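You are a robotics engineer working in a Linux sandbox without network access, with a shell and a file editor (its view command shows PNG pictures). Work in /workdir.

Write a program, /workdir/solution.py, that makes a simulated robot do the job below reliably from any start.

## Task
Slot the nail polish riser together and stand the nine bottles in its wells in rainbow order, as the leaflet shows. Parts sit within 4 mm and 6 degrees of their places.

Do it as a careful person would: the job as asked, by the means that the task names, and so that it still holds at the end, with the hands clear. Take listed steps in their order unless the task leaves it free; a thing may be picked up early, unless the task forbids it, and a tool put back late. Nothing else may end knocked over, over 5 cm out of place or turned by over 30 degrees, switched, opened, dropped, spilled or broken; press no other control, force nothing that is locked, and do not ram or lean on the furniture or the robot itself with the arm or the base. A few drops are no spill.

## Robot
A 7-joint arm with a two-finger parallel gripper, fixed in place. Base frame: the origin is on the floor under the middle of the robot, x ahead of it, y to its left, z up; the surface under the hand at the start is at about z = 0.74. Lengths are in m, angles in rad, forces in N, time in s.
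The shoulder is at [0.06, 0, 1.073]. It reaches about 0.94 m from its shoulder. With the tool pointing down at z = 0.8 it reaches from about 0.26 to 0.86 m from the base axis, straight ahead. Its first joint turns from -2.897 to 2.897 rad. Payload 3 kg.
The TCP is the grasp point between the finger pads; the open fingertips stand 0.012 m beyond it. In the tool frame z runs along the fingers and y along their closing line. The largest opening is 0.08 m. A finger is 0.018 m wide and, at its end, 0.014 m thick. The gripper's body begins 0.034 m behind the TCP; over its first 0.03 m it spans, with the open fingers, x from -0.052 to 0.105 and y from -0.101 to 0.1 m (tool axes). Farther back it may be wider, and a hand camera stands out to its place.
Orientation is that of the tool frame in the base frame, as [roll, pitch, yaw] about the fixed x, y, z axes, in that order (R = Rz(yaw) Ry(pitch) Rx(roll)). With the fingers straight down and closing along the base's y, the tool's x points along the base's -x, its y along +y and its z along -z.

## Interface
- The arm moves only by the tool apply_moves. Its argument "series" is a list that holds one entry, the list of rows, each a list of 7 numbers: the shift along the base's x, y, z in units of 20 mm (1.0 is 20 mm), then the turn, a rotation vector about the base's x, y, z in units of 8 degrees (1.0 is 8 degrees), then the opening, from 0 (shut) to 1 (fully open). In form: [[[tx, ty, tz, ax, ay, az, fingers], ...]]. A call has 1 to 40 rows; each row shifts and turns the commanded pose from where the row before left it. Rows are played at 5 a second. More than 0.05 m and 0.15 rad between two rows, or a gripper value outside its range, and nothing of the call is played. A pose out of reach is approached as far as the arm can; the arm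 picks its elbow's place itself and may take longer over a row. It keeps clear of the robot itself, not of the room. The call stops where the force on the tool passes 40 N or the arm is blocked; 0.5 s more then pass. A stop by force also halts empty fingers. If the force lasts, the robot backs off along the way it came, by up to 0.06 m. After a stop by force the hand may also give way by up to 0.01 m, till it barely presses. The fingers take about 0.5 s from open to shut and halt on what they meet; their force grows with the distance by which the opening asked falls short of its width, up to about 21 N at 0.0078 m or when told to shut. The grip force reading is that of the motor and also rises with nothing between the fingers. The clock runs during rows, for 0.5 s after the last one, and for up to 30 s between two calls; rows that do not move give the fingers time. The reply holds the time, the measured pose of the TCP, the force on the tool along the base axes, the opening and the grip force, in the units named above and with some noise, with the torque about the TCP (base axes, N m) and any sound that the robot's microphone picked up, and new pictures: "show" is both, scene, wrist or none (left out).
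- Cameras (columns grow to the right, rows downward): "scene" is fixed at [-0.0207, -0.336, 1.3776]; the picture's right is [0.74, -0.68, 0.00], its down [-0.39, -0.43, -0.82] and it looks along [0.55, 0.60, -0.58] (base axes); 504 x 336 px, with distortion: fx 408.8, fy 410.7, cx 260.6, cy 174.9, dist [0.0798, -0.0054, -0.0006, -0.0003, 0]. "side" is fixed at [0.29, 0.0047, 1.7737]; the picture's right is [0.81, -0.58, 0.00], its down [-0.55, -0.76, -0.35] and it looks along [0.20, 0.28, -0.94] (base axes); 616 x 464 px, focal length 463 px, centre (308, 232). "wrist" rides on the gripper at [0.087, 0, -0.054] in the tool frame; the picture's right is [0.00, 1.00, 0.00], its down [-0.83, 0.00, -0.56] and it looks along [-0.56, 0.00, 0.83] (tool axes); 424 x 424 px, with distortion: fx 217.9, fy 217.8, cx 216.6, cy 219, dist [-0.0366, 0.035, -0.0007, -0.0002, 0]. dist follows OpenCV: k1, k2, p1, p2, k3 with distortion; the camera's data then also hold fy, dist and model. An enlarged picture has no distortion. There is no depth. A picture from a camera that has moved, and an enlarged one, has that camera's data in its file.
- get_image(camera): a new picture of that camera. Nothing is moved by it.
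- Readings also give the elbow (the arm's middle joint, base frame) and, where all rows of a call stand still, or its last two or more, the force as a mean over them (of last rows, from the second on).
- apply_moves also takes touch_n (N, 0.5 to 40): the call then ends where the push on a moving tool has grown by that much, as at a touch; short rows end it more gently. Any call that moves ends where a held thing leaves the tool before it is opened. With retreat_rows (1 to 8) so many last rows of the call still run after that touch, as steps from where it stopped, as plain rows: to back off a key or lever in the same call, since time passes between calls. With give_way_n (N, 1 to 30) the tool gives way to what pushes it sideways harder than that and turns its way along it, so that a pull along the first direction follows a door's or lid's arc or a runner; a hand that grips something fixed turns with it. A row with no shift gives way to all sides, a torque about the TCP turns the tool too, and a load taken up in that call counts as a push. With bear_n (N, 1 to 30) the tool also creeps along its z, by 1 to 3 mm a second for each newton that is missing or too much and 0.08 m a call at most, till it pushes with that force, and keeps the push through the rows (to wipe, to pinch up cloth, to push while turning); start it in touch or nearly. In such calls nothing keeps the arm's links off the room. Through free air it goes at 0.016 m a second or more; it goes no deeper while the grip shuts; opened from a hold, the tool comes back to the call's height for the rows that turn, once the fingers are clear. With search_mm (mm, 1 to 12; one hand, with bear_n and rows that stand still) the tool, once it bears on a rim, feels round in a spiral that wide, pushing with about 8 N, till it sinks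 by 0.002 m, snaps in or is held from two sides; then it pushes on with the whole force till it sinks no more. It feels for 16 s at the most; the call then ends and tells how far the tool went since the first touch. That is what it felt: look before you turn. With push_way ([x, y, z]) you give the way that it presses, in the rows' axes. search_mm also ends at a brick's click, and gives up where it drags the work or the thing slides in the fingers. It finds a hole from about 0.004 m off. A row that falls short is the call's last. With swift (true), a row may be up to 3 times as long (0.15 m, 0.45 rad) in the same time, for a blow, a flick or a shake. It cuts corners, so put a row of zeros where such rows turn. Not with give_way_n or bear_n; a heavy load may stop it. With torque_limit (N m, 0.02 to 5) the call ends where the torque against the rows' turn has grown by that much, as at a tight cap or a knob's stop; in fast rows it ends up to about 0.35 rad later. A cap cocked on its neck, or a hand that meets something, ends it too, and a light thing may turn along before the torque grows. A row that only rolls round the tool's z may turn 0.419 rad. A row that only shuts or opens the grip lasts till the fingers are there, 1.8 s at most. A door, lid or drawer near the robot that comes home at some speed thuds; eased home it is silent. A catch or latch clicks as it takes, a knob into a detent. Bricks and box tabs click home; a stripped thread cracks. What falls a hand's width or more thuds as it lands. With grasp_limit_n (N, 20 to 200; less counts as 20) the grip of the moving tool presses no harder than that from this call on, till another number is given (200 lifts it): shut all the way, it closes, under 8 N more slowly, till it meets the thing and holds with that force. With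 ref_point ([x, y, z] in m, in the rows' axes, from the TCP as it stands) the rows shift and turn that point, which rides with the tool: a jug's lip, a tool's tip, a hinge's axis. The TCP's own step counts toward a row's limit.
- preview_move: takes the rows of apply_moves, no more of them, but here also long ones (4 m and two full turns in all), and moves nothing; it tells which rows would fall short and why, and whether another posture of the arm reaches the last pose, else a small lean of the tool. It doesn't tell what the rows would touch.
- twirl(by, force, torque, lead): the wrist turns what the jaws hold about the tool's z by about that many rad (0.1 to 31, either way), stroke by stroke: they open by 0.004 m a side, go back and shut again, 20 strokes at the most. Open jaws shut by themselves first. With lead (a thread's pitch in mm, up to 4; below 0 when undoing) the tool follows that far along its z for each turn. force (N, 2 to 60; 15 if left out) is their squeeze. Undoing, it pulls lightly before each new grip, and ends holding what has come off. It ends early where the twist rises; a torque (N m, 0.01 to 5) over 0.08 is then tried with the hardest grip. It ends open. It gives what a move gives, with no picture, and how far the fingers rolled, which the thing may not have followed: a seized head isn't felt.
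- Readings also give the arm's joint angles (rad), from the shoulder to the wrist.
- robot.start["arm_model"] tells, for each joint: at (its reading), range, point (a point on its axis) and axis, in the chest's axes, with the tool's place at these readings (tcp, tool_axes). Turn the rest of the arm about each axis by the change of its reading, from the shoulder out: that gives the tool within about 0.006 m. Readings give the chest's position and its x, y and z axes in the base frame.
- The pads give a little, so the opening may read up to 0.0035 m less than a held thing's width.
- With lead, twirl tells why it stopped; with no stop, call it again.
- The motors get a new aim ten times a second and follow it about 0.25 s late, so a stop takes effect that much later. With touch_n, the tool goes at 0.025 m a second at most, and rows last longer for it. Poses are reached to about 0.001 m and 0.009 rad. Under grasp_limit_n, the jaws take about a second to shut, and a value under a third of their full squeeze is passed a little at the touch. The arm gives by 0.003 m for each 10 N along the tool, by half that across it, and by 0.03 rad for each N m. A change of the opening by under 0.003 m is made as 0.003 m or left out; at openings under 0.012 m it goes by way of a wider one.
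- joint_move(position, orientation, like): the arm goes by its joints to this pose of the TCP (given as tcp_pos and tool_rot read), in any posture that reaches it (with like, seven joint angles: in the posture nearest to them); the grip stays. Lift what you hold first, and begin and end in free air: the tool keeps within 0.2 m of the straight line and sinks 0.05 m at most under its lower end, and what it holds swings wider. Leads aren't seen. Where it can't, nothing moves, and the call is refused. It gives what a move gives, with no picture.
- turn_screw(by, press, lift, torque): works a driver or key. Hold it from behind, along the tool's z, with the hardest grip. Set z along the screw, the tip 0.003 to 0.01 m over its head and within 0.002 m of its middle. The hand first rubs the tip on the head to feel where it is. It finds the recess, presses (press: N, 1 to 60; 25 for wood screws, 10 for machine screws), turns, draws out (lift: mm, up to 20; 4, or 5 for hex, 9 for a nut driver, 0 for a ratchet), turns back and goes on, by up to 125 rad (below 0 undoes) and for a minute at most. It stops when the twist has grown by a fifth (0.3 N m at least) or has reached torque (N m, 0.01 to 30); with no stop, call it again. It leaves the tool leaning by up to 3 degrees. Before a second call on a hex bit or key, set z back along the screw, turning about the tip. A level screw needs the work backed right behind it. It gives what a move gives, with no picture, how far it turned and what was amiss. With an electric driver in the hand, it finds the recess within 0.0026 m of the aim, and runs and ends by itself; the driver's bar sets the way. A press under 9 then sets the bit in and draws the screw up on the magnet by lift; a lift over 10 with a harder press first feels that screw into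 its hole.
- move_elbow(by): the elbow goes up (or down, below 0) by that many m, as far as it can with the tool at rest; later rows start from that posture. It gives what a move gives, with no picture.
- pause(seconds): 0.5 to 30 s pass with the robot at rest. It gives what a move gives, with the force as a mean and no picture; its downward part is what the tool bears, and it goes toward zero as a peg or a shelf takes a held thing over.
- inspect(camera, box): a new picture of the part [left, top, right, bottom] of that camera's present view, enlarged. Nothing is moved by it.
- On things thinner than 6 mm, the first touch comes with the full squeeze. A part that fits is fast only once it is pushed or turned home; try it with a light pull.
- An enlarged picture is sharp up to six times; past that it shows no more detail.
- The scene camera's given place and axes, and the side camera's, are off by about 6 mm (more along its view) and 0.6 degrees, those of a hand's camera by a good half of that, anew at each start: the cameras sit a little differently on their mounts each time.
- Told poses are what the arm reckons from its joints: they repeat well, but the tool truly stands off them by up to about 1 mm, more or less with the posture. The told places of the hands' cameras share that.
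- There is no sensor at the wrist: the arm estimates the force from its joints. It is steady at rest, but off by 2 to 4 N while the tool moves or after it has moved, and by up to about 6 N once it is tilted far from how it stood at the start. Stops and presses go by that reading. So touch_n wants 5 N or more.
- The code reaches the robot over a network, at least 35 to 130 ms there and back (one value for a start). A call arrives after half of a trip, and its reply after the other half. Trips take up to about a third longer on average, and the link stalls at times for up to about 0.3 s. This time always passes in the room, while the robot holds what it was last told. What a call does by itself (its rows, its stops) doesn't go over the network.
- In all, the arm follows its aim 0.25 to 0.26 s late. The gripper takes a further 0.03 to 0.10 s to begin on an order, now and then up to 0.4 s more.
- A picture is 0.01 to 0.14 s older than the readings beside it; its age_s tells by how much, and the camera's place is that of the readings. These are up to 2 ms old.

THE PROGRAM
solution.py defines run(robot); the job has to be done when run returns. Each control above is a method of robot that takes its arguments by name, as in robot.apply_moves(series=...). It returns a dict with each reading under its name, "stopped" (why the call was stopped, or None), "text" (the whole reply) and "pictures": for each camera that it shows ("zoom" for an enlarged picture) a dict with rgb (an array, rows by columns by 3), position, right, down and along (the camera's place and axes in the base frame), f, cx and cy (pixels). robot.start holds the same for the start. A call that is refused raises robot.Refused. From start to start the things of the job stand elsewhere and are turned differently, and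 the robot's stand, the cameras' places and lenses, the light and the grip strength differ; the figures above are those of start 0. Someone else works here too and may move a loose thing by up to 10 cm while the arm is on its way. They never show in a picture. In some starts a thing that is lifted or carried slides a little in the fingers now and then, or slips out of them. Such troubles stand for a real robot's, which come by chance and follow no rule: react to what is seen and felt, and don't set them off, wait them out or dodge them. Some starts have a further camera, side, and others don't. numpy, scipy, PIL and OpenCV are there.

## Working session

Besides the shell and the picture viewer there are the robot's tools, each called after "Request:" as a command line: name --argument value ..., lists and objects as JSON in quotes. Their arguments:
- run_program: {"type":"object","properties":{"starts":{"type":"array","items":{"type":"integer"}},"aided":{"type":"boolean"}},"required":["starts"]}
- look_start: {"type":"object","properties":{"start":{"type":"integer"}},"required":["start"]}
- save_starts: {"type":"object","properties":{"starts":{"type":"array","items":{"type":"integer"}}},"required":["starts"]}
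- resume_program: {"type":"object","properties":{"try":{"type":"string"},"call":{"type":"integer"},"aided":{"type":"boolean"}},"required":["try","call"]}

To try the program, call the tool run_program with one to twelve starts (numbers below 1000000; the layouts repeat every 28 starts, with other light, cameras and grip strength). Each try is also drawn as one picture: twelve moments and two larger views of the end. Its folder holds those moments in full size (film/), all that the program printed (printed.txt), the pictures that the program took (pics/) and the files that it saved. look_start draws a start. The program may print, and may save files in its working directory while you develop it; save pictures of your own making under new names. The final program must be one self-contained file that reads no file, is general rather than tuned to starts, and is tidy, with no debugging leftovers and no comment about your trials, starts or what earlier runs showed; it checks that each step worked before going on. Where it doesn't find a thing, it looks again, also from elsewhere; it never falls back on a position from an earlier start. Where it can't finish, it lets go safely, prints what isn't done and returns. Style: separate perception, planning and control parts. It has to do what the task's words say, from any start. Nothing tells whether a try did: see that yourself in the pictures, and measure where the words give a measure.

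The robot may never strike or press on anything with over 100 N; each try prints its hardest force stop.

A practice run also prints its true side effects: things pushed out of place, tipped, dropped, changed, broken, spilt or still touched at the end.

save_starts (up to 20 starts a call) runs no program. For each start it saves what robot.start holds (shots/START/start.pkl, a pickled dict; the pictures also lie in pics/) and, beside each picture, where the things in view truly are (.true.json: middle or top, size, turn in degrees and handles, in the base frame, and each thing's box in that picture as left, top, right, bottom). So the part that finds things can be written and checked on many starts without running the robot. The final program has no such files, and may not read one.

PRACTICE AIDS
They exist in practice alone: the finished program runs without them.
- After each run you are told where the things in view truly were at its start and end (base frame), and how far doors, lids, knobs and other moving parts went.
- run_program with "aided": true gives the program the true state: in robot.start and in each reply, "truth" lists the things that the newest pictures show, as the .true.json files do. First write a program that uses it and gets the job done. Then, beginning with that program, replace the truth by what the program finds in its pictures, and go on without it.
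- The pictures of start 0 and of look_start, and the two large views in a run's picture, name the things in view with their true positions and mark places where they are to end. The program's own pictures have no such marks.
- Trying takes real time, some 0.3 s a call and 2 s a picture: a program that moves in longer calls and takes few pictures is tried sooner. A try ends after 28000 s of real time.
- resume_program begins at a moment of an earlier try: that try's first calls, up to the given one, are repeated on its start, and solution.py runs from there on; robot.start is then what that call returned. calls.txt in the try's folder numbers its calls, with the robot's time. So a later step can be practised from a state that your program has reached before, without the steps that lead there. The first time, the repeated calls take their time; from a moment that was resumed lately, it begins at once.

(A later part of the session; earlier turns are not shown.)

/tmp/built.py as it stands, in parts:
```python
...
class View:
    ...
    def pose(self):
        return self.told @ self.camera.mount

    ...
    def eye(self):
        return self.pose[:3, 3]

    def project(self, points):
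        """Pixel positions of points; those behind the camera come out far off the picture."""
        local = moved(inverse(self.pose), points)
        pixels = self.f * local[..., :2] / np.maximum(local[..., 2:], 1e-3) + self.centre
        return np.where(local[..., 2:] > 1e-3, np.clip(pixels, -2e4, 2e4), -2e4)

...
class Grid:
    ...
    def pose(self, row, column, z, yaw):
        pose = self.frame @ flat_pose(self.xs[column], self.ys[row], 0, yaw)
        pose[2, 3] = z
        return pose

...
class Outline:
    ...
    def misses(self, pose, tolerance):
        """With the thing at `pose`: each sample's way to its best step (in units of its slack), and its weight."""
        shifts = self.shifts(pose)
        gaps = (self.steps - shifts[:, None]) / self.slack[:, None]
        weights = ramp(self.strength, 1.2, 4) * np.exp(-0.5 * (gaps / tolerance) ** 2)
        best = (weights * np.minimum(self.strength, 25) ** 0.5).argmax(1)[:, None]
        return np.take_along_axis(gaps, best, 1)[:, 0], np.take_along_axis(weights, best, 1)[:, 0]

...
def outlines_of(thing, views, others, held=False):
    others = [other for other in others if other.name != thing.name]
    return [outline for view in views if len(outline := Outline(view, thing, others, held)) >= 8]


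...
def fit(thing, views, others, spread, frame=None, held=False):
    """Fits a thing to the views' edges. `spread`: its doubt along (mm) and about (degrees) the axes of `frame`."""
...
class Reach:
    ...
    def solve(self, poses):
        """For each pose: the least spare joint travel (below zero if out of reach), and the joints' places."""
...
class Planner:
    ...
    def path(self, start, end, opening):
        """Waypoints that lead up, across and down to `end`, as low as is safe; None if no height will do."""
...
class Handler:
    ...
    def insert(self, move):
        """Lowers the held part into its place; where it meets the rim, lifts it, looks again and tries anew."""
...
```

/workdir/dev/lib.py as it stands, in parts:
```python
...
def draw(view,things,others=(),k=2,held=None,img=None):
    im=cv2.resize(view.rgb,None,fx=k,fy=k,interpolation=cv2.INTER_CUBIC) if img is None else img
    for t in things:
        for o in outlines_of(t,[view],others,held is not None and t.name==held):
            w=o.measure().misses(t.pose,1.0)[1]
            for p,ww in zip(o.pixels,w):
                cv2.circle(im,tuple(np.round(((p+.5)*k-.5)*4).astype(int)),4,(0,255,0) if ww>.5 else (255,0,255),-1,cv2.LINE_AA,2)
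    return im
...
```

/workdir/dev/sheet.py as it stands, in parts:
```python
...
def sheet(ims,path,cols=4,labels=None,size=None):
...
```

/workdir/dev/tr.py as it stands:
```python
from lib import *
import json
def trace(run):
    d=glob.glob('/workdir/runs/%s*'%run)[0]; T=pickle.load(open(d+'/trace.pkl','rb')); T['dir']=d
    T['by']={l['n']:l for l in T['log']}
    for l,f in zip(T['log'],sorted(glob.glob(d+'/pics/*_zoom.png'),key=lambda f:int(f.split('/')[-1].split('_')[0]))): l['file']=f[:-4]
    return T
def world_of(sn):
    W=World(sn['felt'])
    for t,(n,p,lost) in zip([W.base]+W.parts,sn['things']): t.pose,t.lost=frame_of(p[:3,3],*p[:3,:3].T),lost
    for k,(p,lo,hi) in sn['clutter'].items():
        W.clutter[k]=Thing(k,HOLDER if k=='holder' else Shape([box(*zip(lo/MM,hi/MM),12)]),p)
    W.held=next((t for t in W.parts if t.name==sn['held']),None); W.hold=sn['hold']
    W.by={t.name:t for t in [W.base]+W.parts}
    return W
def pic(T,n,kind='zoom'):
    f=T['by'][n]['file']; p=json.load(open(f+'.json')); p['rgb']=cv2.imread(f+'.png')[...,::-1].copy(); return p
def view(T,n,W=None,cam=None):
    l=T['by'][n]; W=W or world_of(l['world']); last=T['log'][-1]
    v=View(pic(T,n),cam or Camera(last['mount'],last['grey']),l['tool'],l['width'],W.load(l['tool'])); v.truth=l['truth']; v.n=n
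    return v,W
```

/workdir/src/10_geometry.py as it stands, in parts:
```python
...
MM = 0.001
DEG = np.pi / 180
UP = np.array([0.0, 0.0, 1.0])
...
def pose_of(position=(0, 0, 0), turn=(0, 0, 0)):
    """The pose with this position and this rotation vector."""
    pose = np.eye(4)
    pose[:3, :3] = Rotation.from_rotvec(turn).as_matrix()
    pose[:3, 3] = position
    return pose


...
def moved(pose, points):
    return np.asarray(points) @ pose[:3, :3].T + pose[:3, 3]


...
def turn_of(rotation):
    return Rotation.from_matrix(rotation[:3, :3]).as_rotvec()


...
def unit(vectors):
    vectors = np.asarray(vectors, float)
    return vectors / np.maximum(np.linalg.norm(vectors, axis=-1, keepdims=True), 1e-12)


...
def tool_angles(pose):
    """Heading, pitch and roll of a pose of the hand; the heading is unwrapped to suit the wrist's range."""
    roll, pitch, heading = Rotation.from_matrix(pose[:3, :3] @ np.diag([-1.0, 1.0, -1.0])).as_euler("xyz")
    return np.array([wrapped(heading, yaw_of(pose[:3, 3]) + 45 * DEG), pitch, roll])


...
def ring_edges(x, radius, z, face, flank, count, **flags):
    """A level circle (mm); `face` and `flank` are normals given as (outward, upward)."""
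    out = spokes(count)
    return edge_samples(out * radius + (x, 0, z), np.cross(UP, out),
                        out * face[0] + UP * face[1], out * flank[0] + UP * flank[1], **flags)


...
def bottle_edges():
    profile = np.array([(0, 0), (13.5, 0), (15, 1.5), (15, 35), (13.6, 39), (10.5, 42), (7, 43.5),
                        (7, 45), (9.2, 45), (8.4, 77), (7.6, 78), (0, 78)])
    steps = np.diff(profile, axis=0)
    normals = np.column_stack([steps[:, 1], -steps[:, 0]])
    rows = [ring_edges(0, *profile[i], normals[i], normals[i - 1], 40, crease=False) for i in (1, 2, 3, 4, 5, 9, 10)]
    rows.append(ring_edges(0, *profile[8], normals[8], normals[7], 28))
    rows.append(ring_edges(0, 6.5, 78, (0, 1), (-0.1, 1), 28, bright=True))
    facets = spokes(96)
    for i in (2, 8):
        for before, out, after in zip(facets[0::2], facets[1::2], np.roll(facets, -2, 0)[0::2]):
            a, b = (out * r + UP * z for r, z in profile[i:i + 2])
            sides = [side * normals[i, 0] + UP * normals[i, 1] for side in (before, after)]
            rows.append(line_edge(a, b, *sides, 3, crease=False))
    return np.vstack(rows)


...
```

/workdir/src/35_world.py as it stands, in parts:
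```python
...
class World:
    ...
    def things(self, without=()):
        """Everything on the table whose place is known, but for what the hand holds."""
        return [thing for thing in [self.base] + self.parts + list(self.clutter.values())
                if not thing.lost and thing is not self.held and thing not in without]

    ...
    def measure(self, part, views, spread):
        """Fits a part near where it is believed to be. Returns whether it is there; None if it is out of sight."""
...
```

```bash
cd /workdir && grep -l "search_mm\|bear_n" runs/*/solution.py; grep -n "search_mm\|bear_n" runs/00[3-7]*/solution.py | cut -c1-220 | head; for r in runs/00[3-7]*; do echo $r; tail -n 12 $r/printed.txt | cut -c1-200; done | head -70
```

```text
runs/003_start0
['Refused', 'start']
leaf_all {'position': array([0.29  , 0.0047, 1.7737]), 'right': array([ 0.812 , -0.5837,  0.    ]), 'down': array([-0.547 , -0.761 , -0.3489]), 'along': array([ 0.2036,  0.2833, -0.9372]), 'f': 977.4,
leaf_a {'position': array([0.29  , 0.0047, 1.7737]), 'right': array([ 0.812 , -0.5837,  0.    ]), 'down': array([-0.547 , -0.761 , -0.3489]), 'along': array([ 0.2036,  0.2833, -0.9372]), 'f': 2150.4, 
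leaf_b {'position': array([0.29  , 0.0047, 1.7737]), 'right': array([ 0.812 , -0.5837,  0.    ]), 'down': array([-0.547 , -0.761 , -0.3489]), 'along': array([ 0.2036,  0.2833, -0.9372]), 'f': 1792.0, 
leaf_c {'position': array([0.29  , 0.0047, 1.7737]), 'right': array([ 0.812 , -0.5837,  0.    ]), 'down': array([-0.547 , -0.761 , -0.3489]), 'along': array([ 0.2036,  0.2833, -0.9372]), 'f': 2150.4, 
leaf_d {'position': array([0.29  , 0.0047, 1.7737]), 'right': array([ 0.812 , -0.5837,  0.    ]), 'down': array([-0.547 , -0.761 , -0.3489]), 'along': array([ 0.2036,  0.2833, -0.9372]), 'f': 2150.4, 
panels {'position': array([-0.0207, -0.336 ,  1.3776]), 'right': array([ 0.7361, -0.6769,  0.    ]), 'down': array([-0.391 , -0.4252, -0.8163]), 'along': array([ 0.5526,  0.6009, -0.5776]), 'f': 1253.
bottles {'position': array([-0.0207, -0.336 ,  1.3776]), 'right': array([ 0.7361, -0.6769,  0.    ]), 'down': array([-0.391 , -0.4252, -0.8163]), 'along': array([ 0.5526,  0.6009, -0.5776]), 'f': 1245
shelves {'position': array([-0.0207, -0.336 ,  1.3776]), 'right': array([ 0.7361, -0.6769,  0.    ]), 'down': array([-0.391 , -0.4252, -0.8163]), 'along': array([ 0.5526,  0.6009, -0.5776]), 'f': 1242
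base {'position': array([-0.0207, -0.336 ,  1.3776]), 'right': array([ 0.7361, -0.6769,  0.    ]), 'down': array([-0.391 , -0.4252, -0.8163]), 'along': array([ 0.5526,  0.6009, -0.5776]), 'f': 1092.2,
wr {'position': array([0.3314, 0.1688, 1.1431]), 'right': array([-1.8e-03,  1.0e+00, -8.0e-04]), 'down': array([0.8281, 0.002 , 0.5606]), 'along': array([ 5.606e-01,  4.000e-04, -8.281e-01]), 'f': 431
taken
runs/004_start14
runs/005_start1
go [0.541  0.2483 0.9749] err mm [ 0.1  0.1 -0.7] rot [ 0.003  -0.0036  0.0046] F [0.2, 0.4, -0.5] w 0.0801 0.2 q [ 0.143  0.106  0.337  2.211 -0.045  0.827 -1.065] t 22.4
go [0.638  0.5079 0.9719] err mm [-17.13 -43.04   1.18] rot [ 0.096  -0.0017 -0.0036] F [-0.4, 1.8, 0.8] w 0.0801 0.1 q [ 0.737  1.154  0.209  0.483 -0.524  1.868 -0.773] t 24.5
go [0.638  0.4251 0.8519] err mm [ 0.37 -0.16 -0.24] rot [ 0.001  -0.003  -0.0024] F [-1.8, 1.7, 1.6] w 0.0801 0.1 q [ 0.684  1.161  0.15   0.791 -0.541  1.634 -0.705] t 26.4
go [0.638  0.4553 0.8595] err mm [-0.39 -0.31  0.29] rot [-0.003  -0.0026  0.0066] F [-0.3, 1.0, -1.1] w 0.0801 0.0 q [ 0.377  0.874  0.398  1.361 -0.37   0.979 -0.721] t 28.4
go [0.55 0.1  1.  ] err mm [-0.2 -0.1 -0.4] rot [ 0.0036 -0.004  -0.0016] F [0.2, 1.2, 0.1] w 0.0801 0.1 q [ 0.031 -0.054  0.168  2.332  0.016  0.86   0.19 ] t 31.6
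go [ 0.6169 -0.0514  0.9402] err mm [0.4  0.37 0.59] rot [ 0.006  -0.0006 -0.0024] F [-0.6, 1.2, 0.9] w 0.0801 0.0 q [-0.019  0.215  0.003  2.159 -0.478  0.822  1.895] t 34.8
go [ 0.617  -0.2281  0.982 ] err mm [ 0.27 -0.19  0.3 ] rot [-0.002  -0.0014  0.0076] F [-0.2, -0.2, -1.7] w 0.0801 0.1 q [-0.532  0.412  0.005  1.737  0.48   1.323  0.84 ] t 37.2
go [ 0.5517 -0.195   0.9729] err mm [-0.57  1.    0.39] rot [ 0.0006  0.002  -0.0036] F [0.3, 0.2, -0.2] w 0.0801 0.0 q [-0.469  0.068  0.093  2.255 -0.009  0.82  -0.368] t 40.6
go [ 0.5511 -0.194   1.    ] err mm [-0.1 -0.3 -0.7] rot [ 0.001 -0.    -0.   ] F [0.5, 0.2, 0.0] w 0.0801 0.2 q [-0.468  0.028  0.091  2.231 -0.003  0.885 -0.37 ] t 41.6
go [0.3925 0.1389 1.    ] err mm [ 0.47 -0.13  0.2 ] rot [ 0.0028 -0.0044 -0.0024] F [0.1, 0.8, 0.7] w 0.0801 0.0 q [-0.229 -0.618  0.805  2.74   0.042  0.897  1.644] t 44.9
go [0.3925 0.1389 0.8731] err mm [ 0.87 -0.43  0.51] rot [-0.0071 -0.0012 -0.0002] F [-0.6, 1.0, 0.3] w 0.0801 0.0 q [-0.733 -0.344  1.344  2.813 -0.127  0.503  1.895] t 46.5
go [0.5 0.  1. ] err mm [-1.4  0.  -0.3] rot [0.0036 0.009  0.0016] F [-1.5, 1.0, 0.0] w 0.0801 0.0 q [-0.279 -0.234  0.278  2.517  0.089  0.86  -0.07 ] t 49.1
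runs/006_start1
go [0.638 0.469 0.764] err mm [ -70.7 -208.9  158. ] rot [ 0.0071 -0.0003  0.009 ] F [-0.3, 0.1, -1.3] w 0.0579 0.1 q [ 1.698  1.686 -1.749  2.025  1.604  1.784  2.075] t 124.0
go [0.5673 0.2601 0.922 ] err mm [ 0.  -0.1 -0.1] rot [-0.0007 -0.0007 -0.    ] F [-0.2, 0.2, -1.4] w 0.0 28.5 q [ 1.698  1.686 -1.749  2.026  1.606  1.784  2.075] t 126.2
go [0.5673 0.26   1.0719] err mm [-0.2  0.2  0.3] rot [0. 0. 0.] F [0.0, 1.2, -1.8] w 0.0 28.3 q [ 1.595  1.543 -2.004  1.871  1.414  1.976  2.075] t 127.8
go [0.638 0.469 0.765] err mm [ -68.  -201.5  294. ] rot [0.0007 0.0007 0.009 ] F [-0.6, 1.0, -0.8] w 0.0 28.2 q [ 1.527  1.7   -2.082  1.866  1.559  2.1    2.072] t 129.0
go [0.57   0.2675 1.059 ] err mm [-0.6  0.6  0.4] rot [0. 0. 0.] F [-0.8, 0.9, -0.3] w 0.0579 0.0 q [ 1.529  1.698 -2.082  1.868  1.557  2.1    2.072] t 130.8
go [0.5694 0.2681 1.2094] err mm [ -0.9  -2.  -56.8] rot [-0.0057 -0.0013  0.007 ] F [-0.3, 0.3, -0.2] w 0.0579 0.0 q [ 1.288  1.724 -2.382  1.696  1.665  2.391  2.072] t 132.1
go [0.417 0.076 0.92 ] err mm [-0.4 -0.6 -0.3] rot [-0.0036 -0.005   0.0036] F [0.5, 0.3, 0.7] w 0.0339 0.1 q [ 2.023  1.377 -1.738  2.702  1.337  1.459 -0.686] t 136.2
go [0.417 0.076 0.85 ] err mm [ 0.  -0.5  0.1] rot [-0.001   0.002  -0.0052] F [-0.4, 1.3, -0.4] w 0.0339 0.3 q [ 1.984  1.377 -1.517  2.704  1.534  1.367 -0.71 ] t 137.2
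go [0.417 0.076 0.81 ] err mm [0.9 0.2 0.1] rot [0. 0. 0.] F [-0.2, 0.1, 0.0] w 0.0339 0.2 q [ 1.948  1.382 -1.389  2.684  1.648  1.314 -0.726] t 138.4
go [0.4179 0.0762 0.8101] err mm [-0.4  0.5 -0.3] rot [-0.    -0.002 -0.   ] F [-0.2, 0.8, 0.3] w 0.0177 35.9 q [ 1.951  1.382 -1.388  2.684  1.649  1.314 -0.724] t 140.2
go [0.4175 0.0767 0.9298] err mm [-0.4  0.1  1.1] rot [0. 0. 0.] F [-0.4, 0.1, -1.3] w 0.0177 35.7 q [ 2.025  1.379 -1.772  2.693  1.307  1.477 -0.674] t 141.5
go [ 0.42 -0.1   1.1 ] err mm [ 0.4 -0.1 -1.5] rot [ 0.0032 -0.0017 -0.0006] F [0.2, -0.2, -0.7] w 0.0177 36.1 q [ 1.522  1.232 -2.18   2.459  0.892  1.655 -0.572] t 144.4
runs/007_start1
shelf (0, -2) before [ 0.8 -2.2 19.1] [-3.7 -4.9  2.9] after [ 0.1 -1.5 -0.1] [-0.7, 0.8, 4.4] [-0.1, 0.43, -0.06] False
shelf (0, 0.01) before [ 0.2 -0.  18.6] [-0.4  0.   3. ] after [0.3 0.4 0.1] [-0.4, 1.0, 0.5] [0.11, 0.19, -0.19] True
bottle (0, 0) before [-0.1  0.3 13.5] [-4.9  3.7  0.3] after [ 0.2  0.2 -0.4] [0.6, -0.3, 1.1] [0.14, 0.32, -0.1] True
bottle (1, 0) before [ 1.1 -0.3 13.5] [ 4.1  1.5 -7.7] after [ 0.8  0.2 -0.4] [1.0, 0.9, -0.1] [0.0, 0.46, -0.1] True
bottle (-1, 0) before [-0.4  0.5 13.5] [-4.   1.7  1.3] after [-1.1 -0.1 -0.3] [-0.3, 0.2, -0.8] [0.04, 0.14, -0.08] True
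bottle (2, 0) before [ 2.6  0.4 14.5] [3.  0.5 0.3] after [ 1.2  0.3 -0.3] [0.3, 1.7, 0.8] [0.06, 0.36, -0.03] True
bottle (-2, 0) before [-2.  -0.3 13.3] [ 4.  -0.7  1.3] after [-2.  -0.4  9.4] [0.0, -0.2, 0.7] [0.05, 0.2, -0.16] True
bottle (3, 0) before [ 3.   0.8 14.7] [ 4.  -0.7  0.3] after [2.6 0.3 7.8] [-0.7, 1.0, -0.3] [0.23, 0.35, 0.02] True
bottle (-3, 0) before [-2.9  0.6 13.6] [-2.9  4.7  1.3] after [-3.5 -0.9  9.4] [-1.1, 0.4, 1.8] [0.06, -0.02, -0.12] True
bottle (0, 2) before [-0.9  1.8 13.6] [-4.9  4.7  0.3] after [-0.6  1.6  9.3] [0.8, -0.2, -0.1] [0.21, 0.24, -0.16] True
bottle (0, -2) before [-0.  -1.8 13.8] [ 1.8 -5.7  0.3] after [ 0.3 -2.2  9.5] [-0.7, 0.3, 0.8] [0.23, 0.21, -0.12] True
bottle (0, 0.01) before [ 0.1 -0.1 14.5] [ 1.7 -7.7 -7.7] after [ 0.6  0.3 -0.5] [0.2, 1.3, -0.4] [0.07, 0.12, -0.12] Truetail: cannot open 'runs/004_start14/printed.txt' for reading: No such file or directory
```

```bash
cd /workdir && cat > solution.py <<'EOF'
import numpy as np
from scipy.spatial.transform import Rotation as R
np.set_printoptions(precision=2,suppress=True,linewidth=200)
def run(robot):
    st=dict(r=robot.start)
    def mv(rows,**k):
        r=robot.apply_moves(series=[[list(map(float,x)) for x in rows]],**k); st['r']=r; return r
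    def pos(): return np.array(st['r']['tcp_pos'])*1000
    def rot(): return R.from_euler('xyz',st['r']['tool_rot'])
    def truth():
        t=robot.get_image(camera='wrist')['truth']
        b=[x for x in t if x['name']=='riser base'][0]
        p=min([x for x in t if x['name']=='stepped side panel'],key=lambda x:np.linalg.norm(np.array(x['centre'])*1000-pos()))
        return 'base',np.array(b['centre'])*1000,b['yaw'],'panel-tcp',np.array(p['centre'])*1000-pos(),p['yaw'],p.get('tilt')
    def goto(p,n=1,**k):
        d=(np.array(p)-pos())/20/n; w=(R0*rot().inv()).as_rotvec()/np.radians(8)/n
        return mv([[*d,*w,0]]*n,**k)
    P0=pos(); R0=rot(); print('start',P0,*truth())
    def search(**k):
        t=st['r']['clock']; r=mv([[0]*7]*2,push_way=[0,0,-1],**k)
        print('  search',k,'dt %.1f'%(r['clock']-t),'d',pos()-P0,'F',r['wrist_force'],'stop',r['stopped']); print('   ',*truth()); return r
    r=search(bear_n=8,search_mm=3); print(r['text'])
    C=pos(); C[2]=P0[2]; Z=pos()[2]
    for off in ((2,0),(-2,0),(0,2.5),(-1.5,-2)):
        goto(np.r_[pos()[:2],C[2]+6],2); goto(C+[*off,5]); goto(C+[*off,-12],6,touch_n=6); print('off',off,'d',pos()-C,st['r']['wrist_force'])
        if pos()[2]>C[2]-5: search(bear_n=8,search_mm=4)
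    for off in ((2,0),(-2,0),(0,2.5),(-1.5,-2)):
        goto(np.r_[pos()[:2],C[2]+6],2); goto(C+[*off,5]); goto(C+[*off,-12],6,touch_n=6); print('own off',off,'d',pos()-C,st['r']['wrist_force'])
        if pos()[2]>C[2]-5:
            a=np.arange(25)*np.pi/4; pts=np.c_[np.cos(a),np.sin(a)]*(np.minimum(np.arange(25),24-np.arange(25))*0.2)[:,None]
            t=st['r']['clock']; r=mv([[*(d/20),0,0,0,0,0] for d in np.diff(pts,axis=0)],bear_n=5,push_way=[0,0,-1])
            print('  own dt %.1f'%(r['clock']-t),'d',pos()-C,'F',r['wrist_force'],'stop',r['stopped']); print('   ',*truth())
EOF
```

```text
(no output)
```

Request:
resume_program --try "015_start3" --call 35 --aided true

```text
start 3: the program ran to its end; ended at 186 s after 39 calls; force stops 0; side effects: riser side is still touched; picture: runs/016_start3/film.png
truly, at the start (base frame, m): riser base middle [0.584, 0.236, 0.756], turned -177.0 degrees; stepped side panel middle [0.617, -0.121, 0.803], turned -90.0 degrees; stepped side panel middle [0.617, -0.169, 0.803], turned -90.0 degrees; riser shelf middle [0.451, 0.499, 0.748], turned -82.0 degrees; riser shelf middle [0.638, 0.52, 0.756], turned -90.0 degrees; riser shelf middle [0.715, 0.52, 0.756], turned -90.0 degrees; polish bottle middle [0.617, 0.006, 0.787], turned -90.0 degrees; polish bottle middle [0.679, -0.056, 0.787], turned -90.0 degrees; polish bottle middle [0.555, 0.068, 0.787], turned -90.0 degrees; polish bottle middle [0.58, -0.058, 0.787], turned 93.0 degrees; polish bottle middle [0.439, 0.024, 0.779], turned -33.0 degrees; polish bottle middle [0.555, 0.006, 0.787], turned -90.0 degrees; polish bottle middle [0.635, 0.069, 0.787], turned 163.0 degrees; polish bottle middle [0.466, 0.079, 0.779],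 turned 108.0 degrees; polish bottle middle [0.679, 0.006, 0.787], turned -90.0 degrees; beige felt board middle [0.71, 0.24, 0.744], turned -90.0 degrees
truly, at the end (base frame, m): riser base middle [0.572, 0.237, 0.759], turned -178.0 degrees; stepped side panel middle [0.473, 0.227, 0.81], turned 4.0 degrees; stepped side panel middle [0.617, -0.169, 0.803], turned -90.0 degrees; riser shelf middle [0.451, 0.499, 0.748], turned -82.0 degrees; riser shelf middle [0.638, 0.52, 0.756], turned -90.0 degrees; riser shelf middle [0.715, 0.52, 0.756], turned -90.0 degrees; polish bottle middle [0.617, 0.006, 0.787], turned -90.0 degrees; polish bottle middle [0.679, -0.056, 0.787], turned -90.0 degrees; polish bottle middle [0.555, 0.068, 0.787], turned -90.0 degrees; polish bottle middle [0.58, -0.058, 0.787], turned 93.0 degrees; polish bottle middle [0.439, 0.024, 0.779], turned -33.0 degrees; polish bottle middle [0.555, 0.006, 0.787], turned -90.0 degrees; polish bottle middle [0.635, 0.069, 0.787], turned 163.0 degrees; polish bottle middle [0.466, 0.079, 0.779], turned 108.0 degrees; polish bottle middle [0.679, 0.006, 0.787], turned -90.0 degrees; beige felt board middle [0.71, 0.24, 0.744], turned -90.0 degrees
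[ -2.7   0.3 -13.7] F [4.0, -0.6, 3.7] stop stopped in row 2: it sank and bears again, or is held from two sides; the commanded pose is now the measured one
    base [580. 237. 759.] -176.0 panel-tcp [  2.5 -34.2 -23.1] 4.0 0
clock: 108.5
tcp_pos: [0.4725, 0.2642, 0.8231]
tool_rot: [3.137, -0.002, -1.494]
wrist_force: [4.0, -0.6, 3.7]
mean force: [0.37, -0.67, 8.09]
moment: [0.45, -0.11, 0.03]
width: 0.0079
grasp_force: 32.1
joint angles: [0.269, 0.319, 0.272, 2.421, -0.206, 0.426, -0.932]
elbow: [0.222, 0.0681, 1.348]
joints allow a turn about the tool's z of: [3.84, -3.316]
the tool went since the first touch: [-0.0027, 0.0, 0.0001]
chest position: [-0.0, 0.0001, 1.073]
chest axes: [[1.0, 0.0, 0.0], [0.0, 1.0, 0.0], [0.0, 0.0, 1.0]]
stopped in row 2: it sank and bears again, or is held from two sides; the commanded pose is now the measured one
off (2, 0) d [2.6 0.  0.4] [1.4, -1.6, 4.5]
  search {'bear_n': 8, 'search_mm': 4} dt 7.4 d [ -4.8  -0.6 -15.1] F [0.9, 0.2, 4.2] stop stopped in row 2: it sank and bears again, or is held from two sides; the commanded pose is now the measured one
    base [578. 237. 759.] -176.0 panel-tcp [  2.6 -34.3 -22.7] 4.0 0
off (-2, 0) d [-2.1  0.2 -0.2] [2.4, 0.3, 3.9]
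  search {'bear_n': 8, 'search_mm': 4} dt 4.6 d [ -4.7  -0.2 -11.6] F [1.9, 0.1, 4.0] stop stopped in row 2: it sank and bears again, or is held from two sides; the commanded pose is now the measured one
    base [577. 237. 759.] -175.0 panel-tcp [  2.5 -35.7 -20.2] 4.0 4
off (0, 2.5) d [ 0.4  2.1 -4. ] [0.9, -0.8, 2.2]
  search {'bear_n': 8, 'search_mm': 4} dt 17.5 d [ 0.5  1.3 -5.7] F [2.1, 2.0, 7.4] stop None
    base [573. 237. 759.] -178.0 panel-tcp [  1.3 -34.2 -22.1] 2.0 1
off (-1.5, -2) d [-1.2 -1.7 -1. ] [2.4, -1.9, 4.1]
  search {'bear_n': 8, 'search_mm': 4} dt 7.3 d [ -8.5  -1.2 -13.7] F [2.3, -0.9, 2.3] stop stopped in row 2: it sank and bears again, or is held from two sides; the commanded pose is now the measured one
    base [573. 237. 759.] -178.0 panel-tcp [  1.3 -36.7 -19.1] 2.0 4
own off (2, 0) d [2.6 0.  0.3] [0.9, -1.3, 3.4]
  own dt 5.6 d [ 2.   0.1 -2.3] F [2.8, -0.8, 3.3] stop None
    base [573. 237. 758.] -178.0 panel-tcp [  1.5 -35.3 -21.5] 3.0 1
own off (-2, 0) d [-2.1  0.  -5.4] [1.3, -1.1, 2.9]
own off (0, 2.5) d [ 0.6  2.9 -4.7] [0.2, -0.3, 3.2]
  own dt 5.5 d [ 0.1  2.6 -5.8] F [0.3, -1.0, 4.6] stop None
    base [572. 237. 759.] -178.0 panel-tcp [  2.4 -34.8 -22. ] 3.0 1
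own off (-1.5, -2) d [-1.3 -2.1 -5.3] [2.2, -0.4, 3.5]
```

```bash
cd /workdir && head -n 48 runs/007_start1/printed.txt | cut -c1-170; grep -n "def run" -A28 runs/007_start1/solution.py | cut -c1-170 | head -50
```

```text
panel (0, 0) before [-0.1  0.7 13. ] [-1.9  3.7 -2.7] after [ 0.5 -0.2 -0.1] [-0.7, 1.0, 0.8] [0.06, 0.23, -0.08] True
panel (1, 0) before [ 1.1 -0.7 13.5] [ 1.9 -1.7 -4.7] after [ 1.1 -0.1  0.1] [-1.6, 1.3, 0.8] [0.06, 0.16, -0.29] True
panel (-1, 0) before [-0.9  0.1 13.4] [ 4.   0.3 -4.7] after [ 0.2 -0.2  0. ] [0.0, 0.6, 1.0] [0.24, 0.25, -0.09] True
panel (1.7, 0) before [ 2.2  0.7 12.9] [-3.  -1.5  2.3] after [2.3 0.2 9.7] [-0.2, 1.3, -0.7] [0.09, 0.04, -0.15] True
panel (-1.7, 0) before [-1.  -0.1 13.6] [0.1 3.6 6.3] after [-1.3 -0.3 -0.4] [-0.7, 0.1, 1.6] [0.14, 0.02, -0.04] True
panel (0, 1) before [-0.6  1.7 13.3] [ 7.  -1.8  2.3] after [-0.5  1.2  9.1] [-0.9, -0.4, -0.3] [0.26, 0.08, -0.18] True
panel (0, -1) before [ 0.2 -0.9 12.7] [-4.  -1.5  4.3] after [-0.3 -0.3 -0.7] [0.0, 0.2, 0.8] [0.19, 0.15, 0.1] True
panel (0, 2) before [-0.6  2.4 13. ] [-2.1 -3.5 -2.7] after [-0.2  2.5  9.2] [0.8, -0.2, -0.7] [0.25, 0.22, -0.12] True
panel (0, -2) before [-0.5 -2.4 13. ] [-9.   0.7 -2.7] after [ 0.1 -1.  -0.8] [-0.6, 0.1, 0.1] [0.05, 0.28, -0.1] True
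panel (0, 0) before [-0.6 -0.6 13.2] [ 4.  -1.7  1.3] after [ 0.   0.3 -0.7] [-1.8, 0.8, -0.5] [0.11, 0.05, -0.08] True
panel (0, 0) before [-0.3  0.5 14.1] [-0.  -1.6 -0.7] after [-0.4  0.3 -0.2] [-1.1, 1.3, -0.3] [-0.01, 0.06, 0.01] True
shelf (0, 0) before [ 0.2 -0.1 19. ] [0.5 4.  0.9] after [ 0.2 -0.4  0. ] [-0.6, 0.4, 0.2] [0.19, 0.49, -0.28] True
shelf (1, 0) before [ 0.6  0.7 18.4] [ 1.6 -0.   1. ] after [0.9 0.3 0.2] [-0.9, 1.2, -0.8] [0.17, 0.12, -0.13] True
shelf (-1, 0) before [-1.  -1.  18.9] [1.7 5.  2.9] after [-0.9  0.4 -0.1] [-0.9, 0.2, 3.2] [0.11, 0.44, -0.16] False
shelf (2, 0) before [ 1.7 -0.2 18.7] [ 1.7  2.9 -6.1] after [ 2.6  0.3 16. ] [-1.0, -0.1, 1.5] [0.14, -0.16, -0.06] True
shelf (-2, 0) before [-2.6 -0.2 19.2] [ 0.5 -3.   3. ] after [-1.5  0.1  0.3] [0.9, 1.0, 1.0] [0.0, 0.39, 0.0] True
shelf (0, 1) before [-1.   1.5 19.1] [-3.7 -3.9  4.9] after [1.  0.3 0. ] [-2.2, -1.8, 4.5] [-0.07, 0.11, 0.04] False
shelf (0, -1) before [-0.1 -0.9 18.8] [-6.5  2.2 -5. ] after [ 0.1 -0.6 -0.1] [-1.2, 0.7, -0.1] [0.11, 0.27, -0.29] True
shelf (0, 2) before [ 0.2  2.2 19.1] [ 1.6 -0.   4. ] after [ 0.8  1.8 14.8] [-0.3, -1.2, 2.1] [-0.1, 0.35, -0.05] True
shelf (0, -2) before [ 0.8 -2.2 19.1] [-3.7 -4.9  2.9] after [ 0.1 -1.5 -0.1] [-0.7, 0.8, 4.4] [-0.1, 0.43, -0.06] False
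shelf (0, 0.01) before [ 0.2 -0.  18.6] [-0.4  0.   3. ] after [0.3 0.4 0.1] [-0.4, 1.0, 0.5] [0.11, 0.19, -0.19] True
bottle (0, 0) before [-0.1  0.3 13.5] [-4.9  3.7  0.3] after [ 0.2  0.2 -0.4] [0.6, -0.3, 1.1] [0.14, 0.32, -0.1] True
bottle (1, 0) before [ 1.1 -0.3 13.5] [ 4.1  1.5 -7.7] after [ 0.8  0.2 -0.4] [1.0, 0.9, -0.1] [0.0, 0.46, -0.1] True
bottle (-1, 0) before [-0.4  0.5 13.5] [-4.   1.7  1.3] after [-1.1 -0.1 -0.3] [-0.3, 0.2, -0.8] [0.04, 0.14, -0.08] True
bottle (2, 0) before [ 2.6  0.4 14.5] [3.  0.5 0.3] after [ 1.2  0.3 -0.3] [0.3, 1.7, 0.8] [0.06, 0.36, -0.03] True
bottle (-2, 0) before [-2.  -0.3 13.3] [ 4.  -0.7  1.3] after [-2.  -0.4  9.4] [0.0, -0.2, 0.7] [0.05, 0.2, -0.16] True
bottle (3, 0) before [ 3.   0.8 14.7] [ 4.  -0.7  0.3] after [2.6 0.3 7.8] [-0.7, 1.0, -0.3] [0.23, 0.35, 0.02] True
bottle (-3, 0) before [-2.9  0.6 13.6] [-2.9  4.7  1.3] after [-3.5 -0.9  9.4] [-1.1, 0.4, 1.8] [0.06, -0.02, -0.12] True
bottle (0, 2) before [-0.9  1.8 13.6] [-4.9  4.7  0.3] after [-0.6  1.6  9.3] [0.8, -0.2, -0.1] [0.21, 0.24, -0.16] True
bottle (0, -2) before [-0.  -1.8 13.8] [ 1.8 -5.7  0.3] after [ 0.3 -2.2  9.5] [-0.7, 0.3, 0.8] [0.23, 0.21, -0.12] True
bottle (0, 0.01) before [ 0.1 -0.1 14.5] [ 1.7 -7.7 -7.7] after [ 0.6  0.3 -0.5] [0.2, 1.3, -0.4] [0.07, 0.12, -0.12] True
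34:def run(robot):
35-    a=Arm(robot)
36-    import builtins
37-    quiet=lambda *x,**k:None
38-    g=globals(); g['print']=quiet; P=builtins.print
39-    def go2(p,R=None,**k):
40-        a.go(p,R,**k); return a.go(p,R,**k)
41-    def turn(p,h0,h1):
42-        for t in np.linspace(0,1,3)[1:]: a.go(a.p+(np.array(p)-a.p)*t,toolR(h0+(h1-h0)*t))
43-    yaw=np.radians(-1.75); c=np.array([0.6445,0.2135,0]); R=rz(yaw); H=np.pi/2+yaw
44-    for k,(y,sx) in enumerate([(-0.2195,-1),(-0.1715,1)]):
45-        turn([0.653,y,0.95],0 if k==0 else H,0)
46-        go2([0.653,y,0.90],toolR(0),grip=0.026); go2([0.653,y,0.827],toolR(0)); a.go(a.p,grip=0.0,hold=4); g0=a.p.copy()
47-        a.go(a.p+[0,0,0.12]); t=c+R@[sx*0.105,g0[0]-0.6167,g0[2]+0.001]
48-        turn(t+[0,0,0.1],0,H)
49-        offs=[(0,0),(1,0),(-1,0),(1.7,0),(-1.7,0),(0,1),(0,-1),(0,2),(0,-2),(0,0)] if k==0 else [(0,0)]
50-        for o in offs:
51-            d=R@[o[0]*1e-3,o[1]*1e-3,0]
52-            go2(t+d+[0,0,0.013],toolR(H)); e0=R.T@(a.p-t)*1e3; w=Rot.from_matrix(a.R@toolR(H).T).as_rotvec()
53-            r=a.go(t+d-[0,0,0.003],toolR(H),touch_n=8); e=R.T@(a.p-t)*1e3
54-            P('panel',o,'before',e0.round(1),(w*1e3).round(1),'after',e.round(1),r['wrist_force'],r['moment'],bool(r['stopped']))
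55-            if o!=offs[-1] or (k==0 and o is offs[0]) or (k==0 and offs.index(o)==0 and not hasattr(a,'once')):
56-                a.once=True; a.go(a.p*[1,1,0]+[0,0,t[2]+0.016])
57-        a.go(a.p,grip=0.026,hold=3); a.go(a.p+[0,0,0.12]); a.shot('p',[0,0,424,424])
58-    # shelf
59-    go2([0.6378,0.4693,0.93],toolR(np.pi/2),grip=0.058); go2([0.6378,0.4693,0.764],toolR(np.pi/2)); a.go(a.p,grip=0.0,hold=4); g0=a.p.copy(); a.go(a.p+[0,0,0.17]); a.s
60-    t=c+R@[g0[1]-0.4693,-0.05,0.754+0.024+g0[2]-0.748]; turn(t+[0,0,0.12],np.pi/2,yaw); a.shot('s',[0,0,424,424])
61-    offs=[(0,0),(1,0),(-1,0),(2,0),(-2,0),(0,1),(0,-1),(0,2),(0,-2),(0,0.01)]
62-    for o in offs:
```

```bash
cd /workdir/dev && cat > /tmp/t20.py <<'EOF'
import sys; sys.path.insert(0,'/workdir/dev')
from tr import *
T=trace('015_start3')
for l in T['log']:
    if 30<=l['n']<=68:
        P=l['tool']; print(l['n'],(P[:3,3]/MM).round(1),(tool_angles(P)/DEG).round(2), (turn_of(P[:3,:3]@T['by'][30]['tool'][:3,:3].T)/DEG).round(2))
EOF
python /tmp/t20.py
```

```text
30 [474.2 265.3 849.4] [93.07 -0.18  0.4 ] [0. 0. 0.]
32 [474.7 266.  831.6] [93.13  0.2  -0.26] [-0.35 -0.67  0.06]
34 [473.7 265.8 844.5] [93.07  0.18  0.09] [-0.35 -0.33  0.  ]
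36 [474.7 264.5 837.1] [93.51  0.    0.66] [-0.2   0.25  0.45]
38 [474.5 264.3 844.1] [93.6   0.09  0.76] [-0.29  0.35  0.53]
40 [475.2 264.2 835.9] [93.55  0.09  0.73] [-0.29  0.32  0.48]
42 [474.4 263.6 844.4] [93.59  0.1   0.76] [-0.3   0.35  0.52]
44 [474.3 265.2 836.9] [93.57 -0.25  0.34] [ 0.07 -0.05  0.51]
46 [474.2 265.1 845.2] [93.58 -0.24  0.35] [ 0.05 -0.04  0.51]
48 [475.5 264.5 836.3] [93.58 -0.24  0.38] [ 0.06 -0.02  0.51]
50 [475.4 264.6 844.9] [93.58 -0.23  0.35] [ 0.05 -0.04  0.51]
52 [472.8 263.9 837.8] [93.6   0.07  0.08] [-0.23 -0.33  0.54]
54 [472.8 263.9 844.4] [93.6   0.14  0.06] [-0.3  -0.36  0.53]
56 [474.2 261.7 836.1] [93.59  0.25 -0.31] [-0.39 -0.73  0.53]
58 [474.5 261.9 844.7] [93.6  -0.2   0.01] [ 0.04 -0.39  0.53]
60 [474.9 266.6 837.5] [93.66 -0.89  0.52] [0.7  0.16 0.6 ]
62 [474.7 266.9 844.8] [93.62 -0.85  0.49] [0.66 0.14 0.55]
64 [476.6 264.5 837.7] [93.65 -0.3   0.03] [ 0.13 -0.36  0.58]
66 [476.6 264.6 844.9] [93.63 -0.24 -0.01] [ 0.08 -0.4   0.56]
68 [473.  264.7 825.4] [93.16  0.12  0.03] [-0.28 -0.38  0.1 ]
```

```bash
cd /workdir/dev && cat > /tmp/t21.py <<'EOF'
import sys; sys.path.insert(0,'/workdir/dev')
from tr import *
import re
ims=[];labs=[]
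for s in (0,1,2,5,6,7):
    T=trace('015_start%d'%s)
    txt=open(T['dir']+'/trace.txt').read()
    for m in re.finditer(r'^ *(\d+) +\d+ PICK (red|orange|yellow)',txt,re.M):
        n=int(m.group(1)); ls=[l for l in T['log'] if l['n']>n][:5]
        print(s,m.group(2),[(l['n'],l['who']) for l in ls])
        if len(ims)<6:
            v,W=view(T,ls[1]['n']); b=W.by[m.group(2)]
            t=min([t for t in v.truth if t['name']=='polish bottle'],key=lambda t:np.linalg.norm(b.middle-t['centre']))
            if t.get('tilt',0)>2: break
            b.pose=pose_of((*t['centre'][:2],t['centre'][2]-0.039))
            r=fit(b,[v],W.things(),(2,2,0.01,0.01,0.01,0)); b.pose=r.pose
            im=draw(v,[b],[],k=2); c=v.project(moved(b.pose,(0,0,0.05)))*2
            x0,y0=int(c[0]-150),int(max(0,min(c[1]-280,im.shape[0]-560))); ims.append(im[y0:y0+560,x0:x0+300]); labs.append('%d %.2f'%(s,r.match)); print(v.rgb.shape,v.f,t['centre'],r.pose[:3,3]*1000)
        break
sheet(ims[:4],'/tmp/v/s.png',4,labs[:4])
EOF
python /tmp/t21.py
```

```text
0 red [(105, 'pick'), (107, 'pick'), (111, 'carry'), (113, 'insert'), (115, 'insert')]
(424, 424, 3) 323.7 [0.582, 0.012, 0.787] [579.54  11.99 748.  ]
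1 orange [(109, 'pick'), (111, 'pick'), (116, 'carry'), (118, 'insert'), (120, 'insert')]
(424, 424, 3) 323.6 [0.608, -0.119, 0.787] [ 605.66 -119.11  748.  ]
2 orange [(105, 'pick'), (107, 'pick'), (111, 'carry'), (113, 'insert'), (115, 'insert')]
(424, 424, 3) 323.6 [0.632, 0.024, 0.787] [630.13  24.71 748.  ]
5 yellow [(97, 'pick'), (99, 'pick'), (103, 'carry'), (105, 'insert'), (107, 'insert')]
(424, 424, 3) 323.7 [0.467, 0.124, 0.779] [467.97 123.58 740.  ]
6 orange [(101, 'pick'), (103, 'pick'), (107, 'carry'), (109, 'insert'), (111, 'insert')]
(424, 424, 3) 323.6 [0.621, 0.025, 0.787] [619.63  24.47 748.  ]
7 yellow [(101, 'pick'), (103, 'pick'), (107, 'carry'), (109, 'insert'), (111, 'insert')]
(424, 424, 3) 323.7 [0.556, -0.059, 0.787] [554.89 -57.97 748.  ]
```

View /tmp/v/s.png

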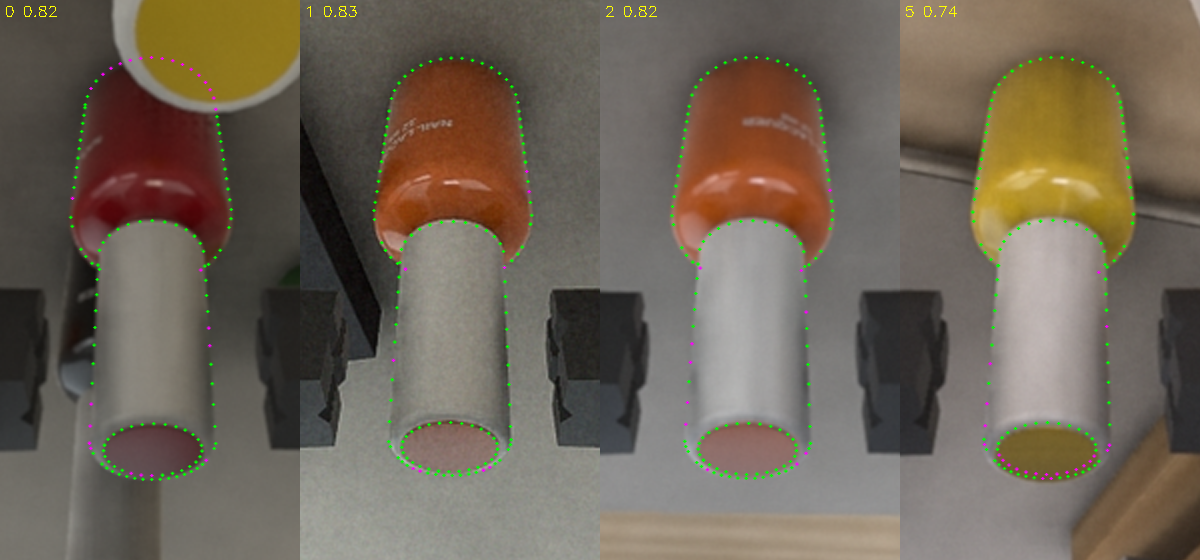

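```bash
cd /workdir/dev && cat > /tmp/t22.py <<'EOF'
import sys; sys.path.insert(0,'/workdir/dev')
from tr import *
import re
data=[];bid=0;errs=[]
for s in (0,1,2,5,6,7):
    T=trace('015_start%d'%s)
    txt=open(T['dir']+'/trace.txt').read()
    m=re.search(r'^ *(\d+) +\d+ PICK (red|orange|yellow)',txt,re.M)
    n=int(m.group(1)); ls=[l for l in T['log'] if l['n']>n][:2]
    ns=[l['n'] for l in T['log'] if l['who']=='views_of' and l['n']<30][-2:]+[l['n'] for l in ls]
    W=world_of(ls[0]['world']); vs=[view(T,k,W)[0] for k in ns]
    for b in W.parts[5:]:
        t=min([t for t in vs[0].truth+vs[-1].truth if t['name']=='polish bottle'],key=lambda t:np.linalg.norm(b.middle-t['centre']))
        if t.get('tilt',0)>1 or np.linalg.norm(b.middle-t['centre'])>0.006: continue
        b.pose=pose_of((*t['centre'][:2],t['centre'][2]-0.039)); P0=b.pose.copy()
        r=fit(b,vs,W.things(),(1.5,1.5,0.01,0.01,0.01,0)); b.pose=r.pose
        if r.match<0.6: continue
        errs.append((s,b.name==m.group(2),*((r.pose-P0)[:2,3]/MM)))
        for o in outlines_of(b,vs,W.things()):
            g,w=o.measure().misses(b.pose,1.2); g=g*o.slack
            L=o.local; rad=unit(L*(1,1,0)); pr=lambda d:((o.view.project(moved(b.pose,L+d*1e-4))-o.pixels)*o.normals).sum(1)/0.1
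            for row in zip(g,w,np.hypot(L[:,0],L[:,1])/MM,L[:,2]/MM,pr(rad),pr(UP),pr(np.array([1,0,0])),pr(np.array([0,1,0]))): data.append((bid,*row))
        bid+=1
D=np.array(data); E=np.array(errs); print(len(D),bid); print('xy err mean',E[:,2:].mean(0),'std',E[:,2:].std(0),'picked',E[E[:,1]>0][:,2:].T)
b,g,w,r,z,jr,jz,jx,jy=D.T
rings=[(13.5,0),(15,1.5),(15,35),(13.6,39),(10.5,42),(9.2,45),(8.4,77),(7.6,78),(6.5,78)]
if os.environ.get('RINGS'): rings=eval(os.environ['RINGS'])
cols=[];names=[];used=np.zeros(len(D),bool)
for R_,Z in rings:
    k=(abs(r-R_)<.02)&(abs(z-Z)<.02); used|=k; cols+=[k*jr,k*jz]; names+=[('r',R_,Z,int(w[k].sum())),('z',R_,Z)]
for nm,k in (('body',~used&(z<40)),('cap lo',~used&(z>40)&(z<61)),('cap hi',~used&(z>=61))): cols.append(k*jr); names.append((nm,int(w[k].sum())))
A=np.column_stack(cols+[(b==i)*j for i in range(bid) for j in (jx,jy)])
H=(A.T*w)@A+np.eye(A.shape[1])*1.0; x=np.linalg.solve(H,(A.T*w)@g); sd=np.sqrt(np.diag(np.linalg.inv(H)))
for n_,v,s_ in zip(names,x,sd): print(n_,'%.2f +- %.2f'%(v,s_))
print('mean xy change',x[len(names):].reshape(-1,2).mean(0))
EOF
python /tmp/t22.py
```

```text
20530 54
xy err mean [-0.39 -0.05] std [0.58 0.57] picked [[-1.18 -0.92 -0.86  0.72 -0.57 -0.14]
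 [-0.11 -0.28  0.7  -0.42 -0.69  0.69]]
('r', 13.5, 0, 47) 1.36 +- 0.64
('z', 13.5, 0) 0.82 +- 0.53
('r', 15, 1.5, 2300) -0.13 +- 0.03
('z', 15, 1.5) -0.96 +- 0.10
('r', 15, 35, 1307) -0.17 +- 0.04
('z', 15, 35) 0.45 +- 0.23
('r', 13.6, 39, 383) 0.23 +- 0.14
('z', 13.6, 39) -0.69 +- 0.25
('r', 10.5, 42, 2) 0.01 +- 0.78
('z', 10.5, 42) 0.07 +- 0.66
('r', 9.2, 45, 1853) 0.00 +- 0.03
('z', 9.2, 45) -1.09 +- 0.08
('r', 8.4, 77, 2143) 0.23 +- 0.03
('z', 8.4, 77) -0.14 +- 0.07
('r', 7.6, 78, 339) 0.42 +- 0.12
('z', 7.6, 78) -0.58 +- 0.09
('r', 6.5, 78, 3491) -0.10 +- 0.01
('z', 6.5, 78) -0.24 +- 0.03
('body', 2758) -0.03 +- 0.02
('cap lo', 1436) 0.11 +- 0.02
('cap hi', 1382) 0.14 +- 0.02
mean xy change [0.03 0.06]
```

```bash
cd /workdir && python - <<'EOF'
import re
p='src/10_geometry.py'; s=open(p).read()
s=s.replace("""[(0, 0), (13.5, 0), (15, 1.5), (15, 35), (13.6, 39), (10.5, 42), (7, 43.5),
                        (7, 45), (9.2, 45), (8.4, 77), (7.6, 78), (0, 78)]""","""[(0, 0), (14, 0), (14.9, 0.7), (14.9, 35.4), (13.8, 38.3), (10.5, 41.5), (7, 43),
                        (7, 44), (9.25, 44), (8.6, 76.9), (8, 77.6), (0, 77.6)]""")
s=s.replace("ring_edges(0, 6.5, 78, (0, 1)","ring_edges(0, 6.4, 77.8, (0, 1)")
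open(p,'w').write(s)
EOF
cd dev && RINGS="[(14,0),(14.9,.7),(14.9,35.4),(13.8,38.3),(9.25,44),(8.6,76.9),(8,77.6),(6.4,77.8)]" python /tmp/t22.py | tr '\n' ';'
```

```text
20559 54;xy err mean [-0.36  0.01] std [0.6  0.57] picked [[-1.1  -0.91 -0.74  0.83 -0.47 -0.09]; [-0.14 -0.29  0.71 -0.35 -0.68  0.67]];('r', 14, 0, 16) 0.17 +- 0.80;('z', 14, 0) 0.40 +- 0.59;('r', 14.9, 0.7, 2374) -0.05 +- 0.03;('z', 14.9, 0.7) -0.36 +- 0.09;('r', 14.9, 35.4, 1370) -0.09 +- 0.04;('z', 14.9, 35.4) 0.14 +- 0.21;('r', 13.8, 38.3, 348) 0.29 +- 0.15;('z', 13.8, 38.3) -0.59 +- 0.25;('r', 9.25, 44, 2008) -0.09 +- 0.03;('z', 9.25, 44) -0.47 +- 0.06;('r', 8.6, 76.9, 2352) 0.03 +- 0.03;('z', 8.6, 76.9) 0.05 +- 0.07;('r', 8, 77.6, 301) 0.40 +- 0.13;('z', 8, 77.6) -0.49 +- 0.09;('r', 6.4, 77.8, 3604) -0.02 +- 0.01;('z', 6.4, 77.8) -0.12 +- 0.03;('body', 2780) 0.01 +- 0.02;('cap lo', 1461) 0.04 +- 0.02;('cap hi', 1412) -0.00 +- 0.02;mean xy change [0.01 0.02];
```

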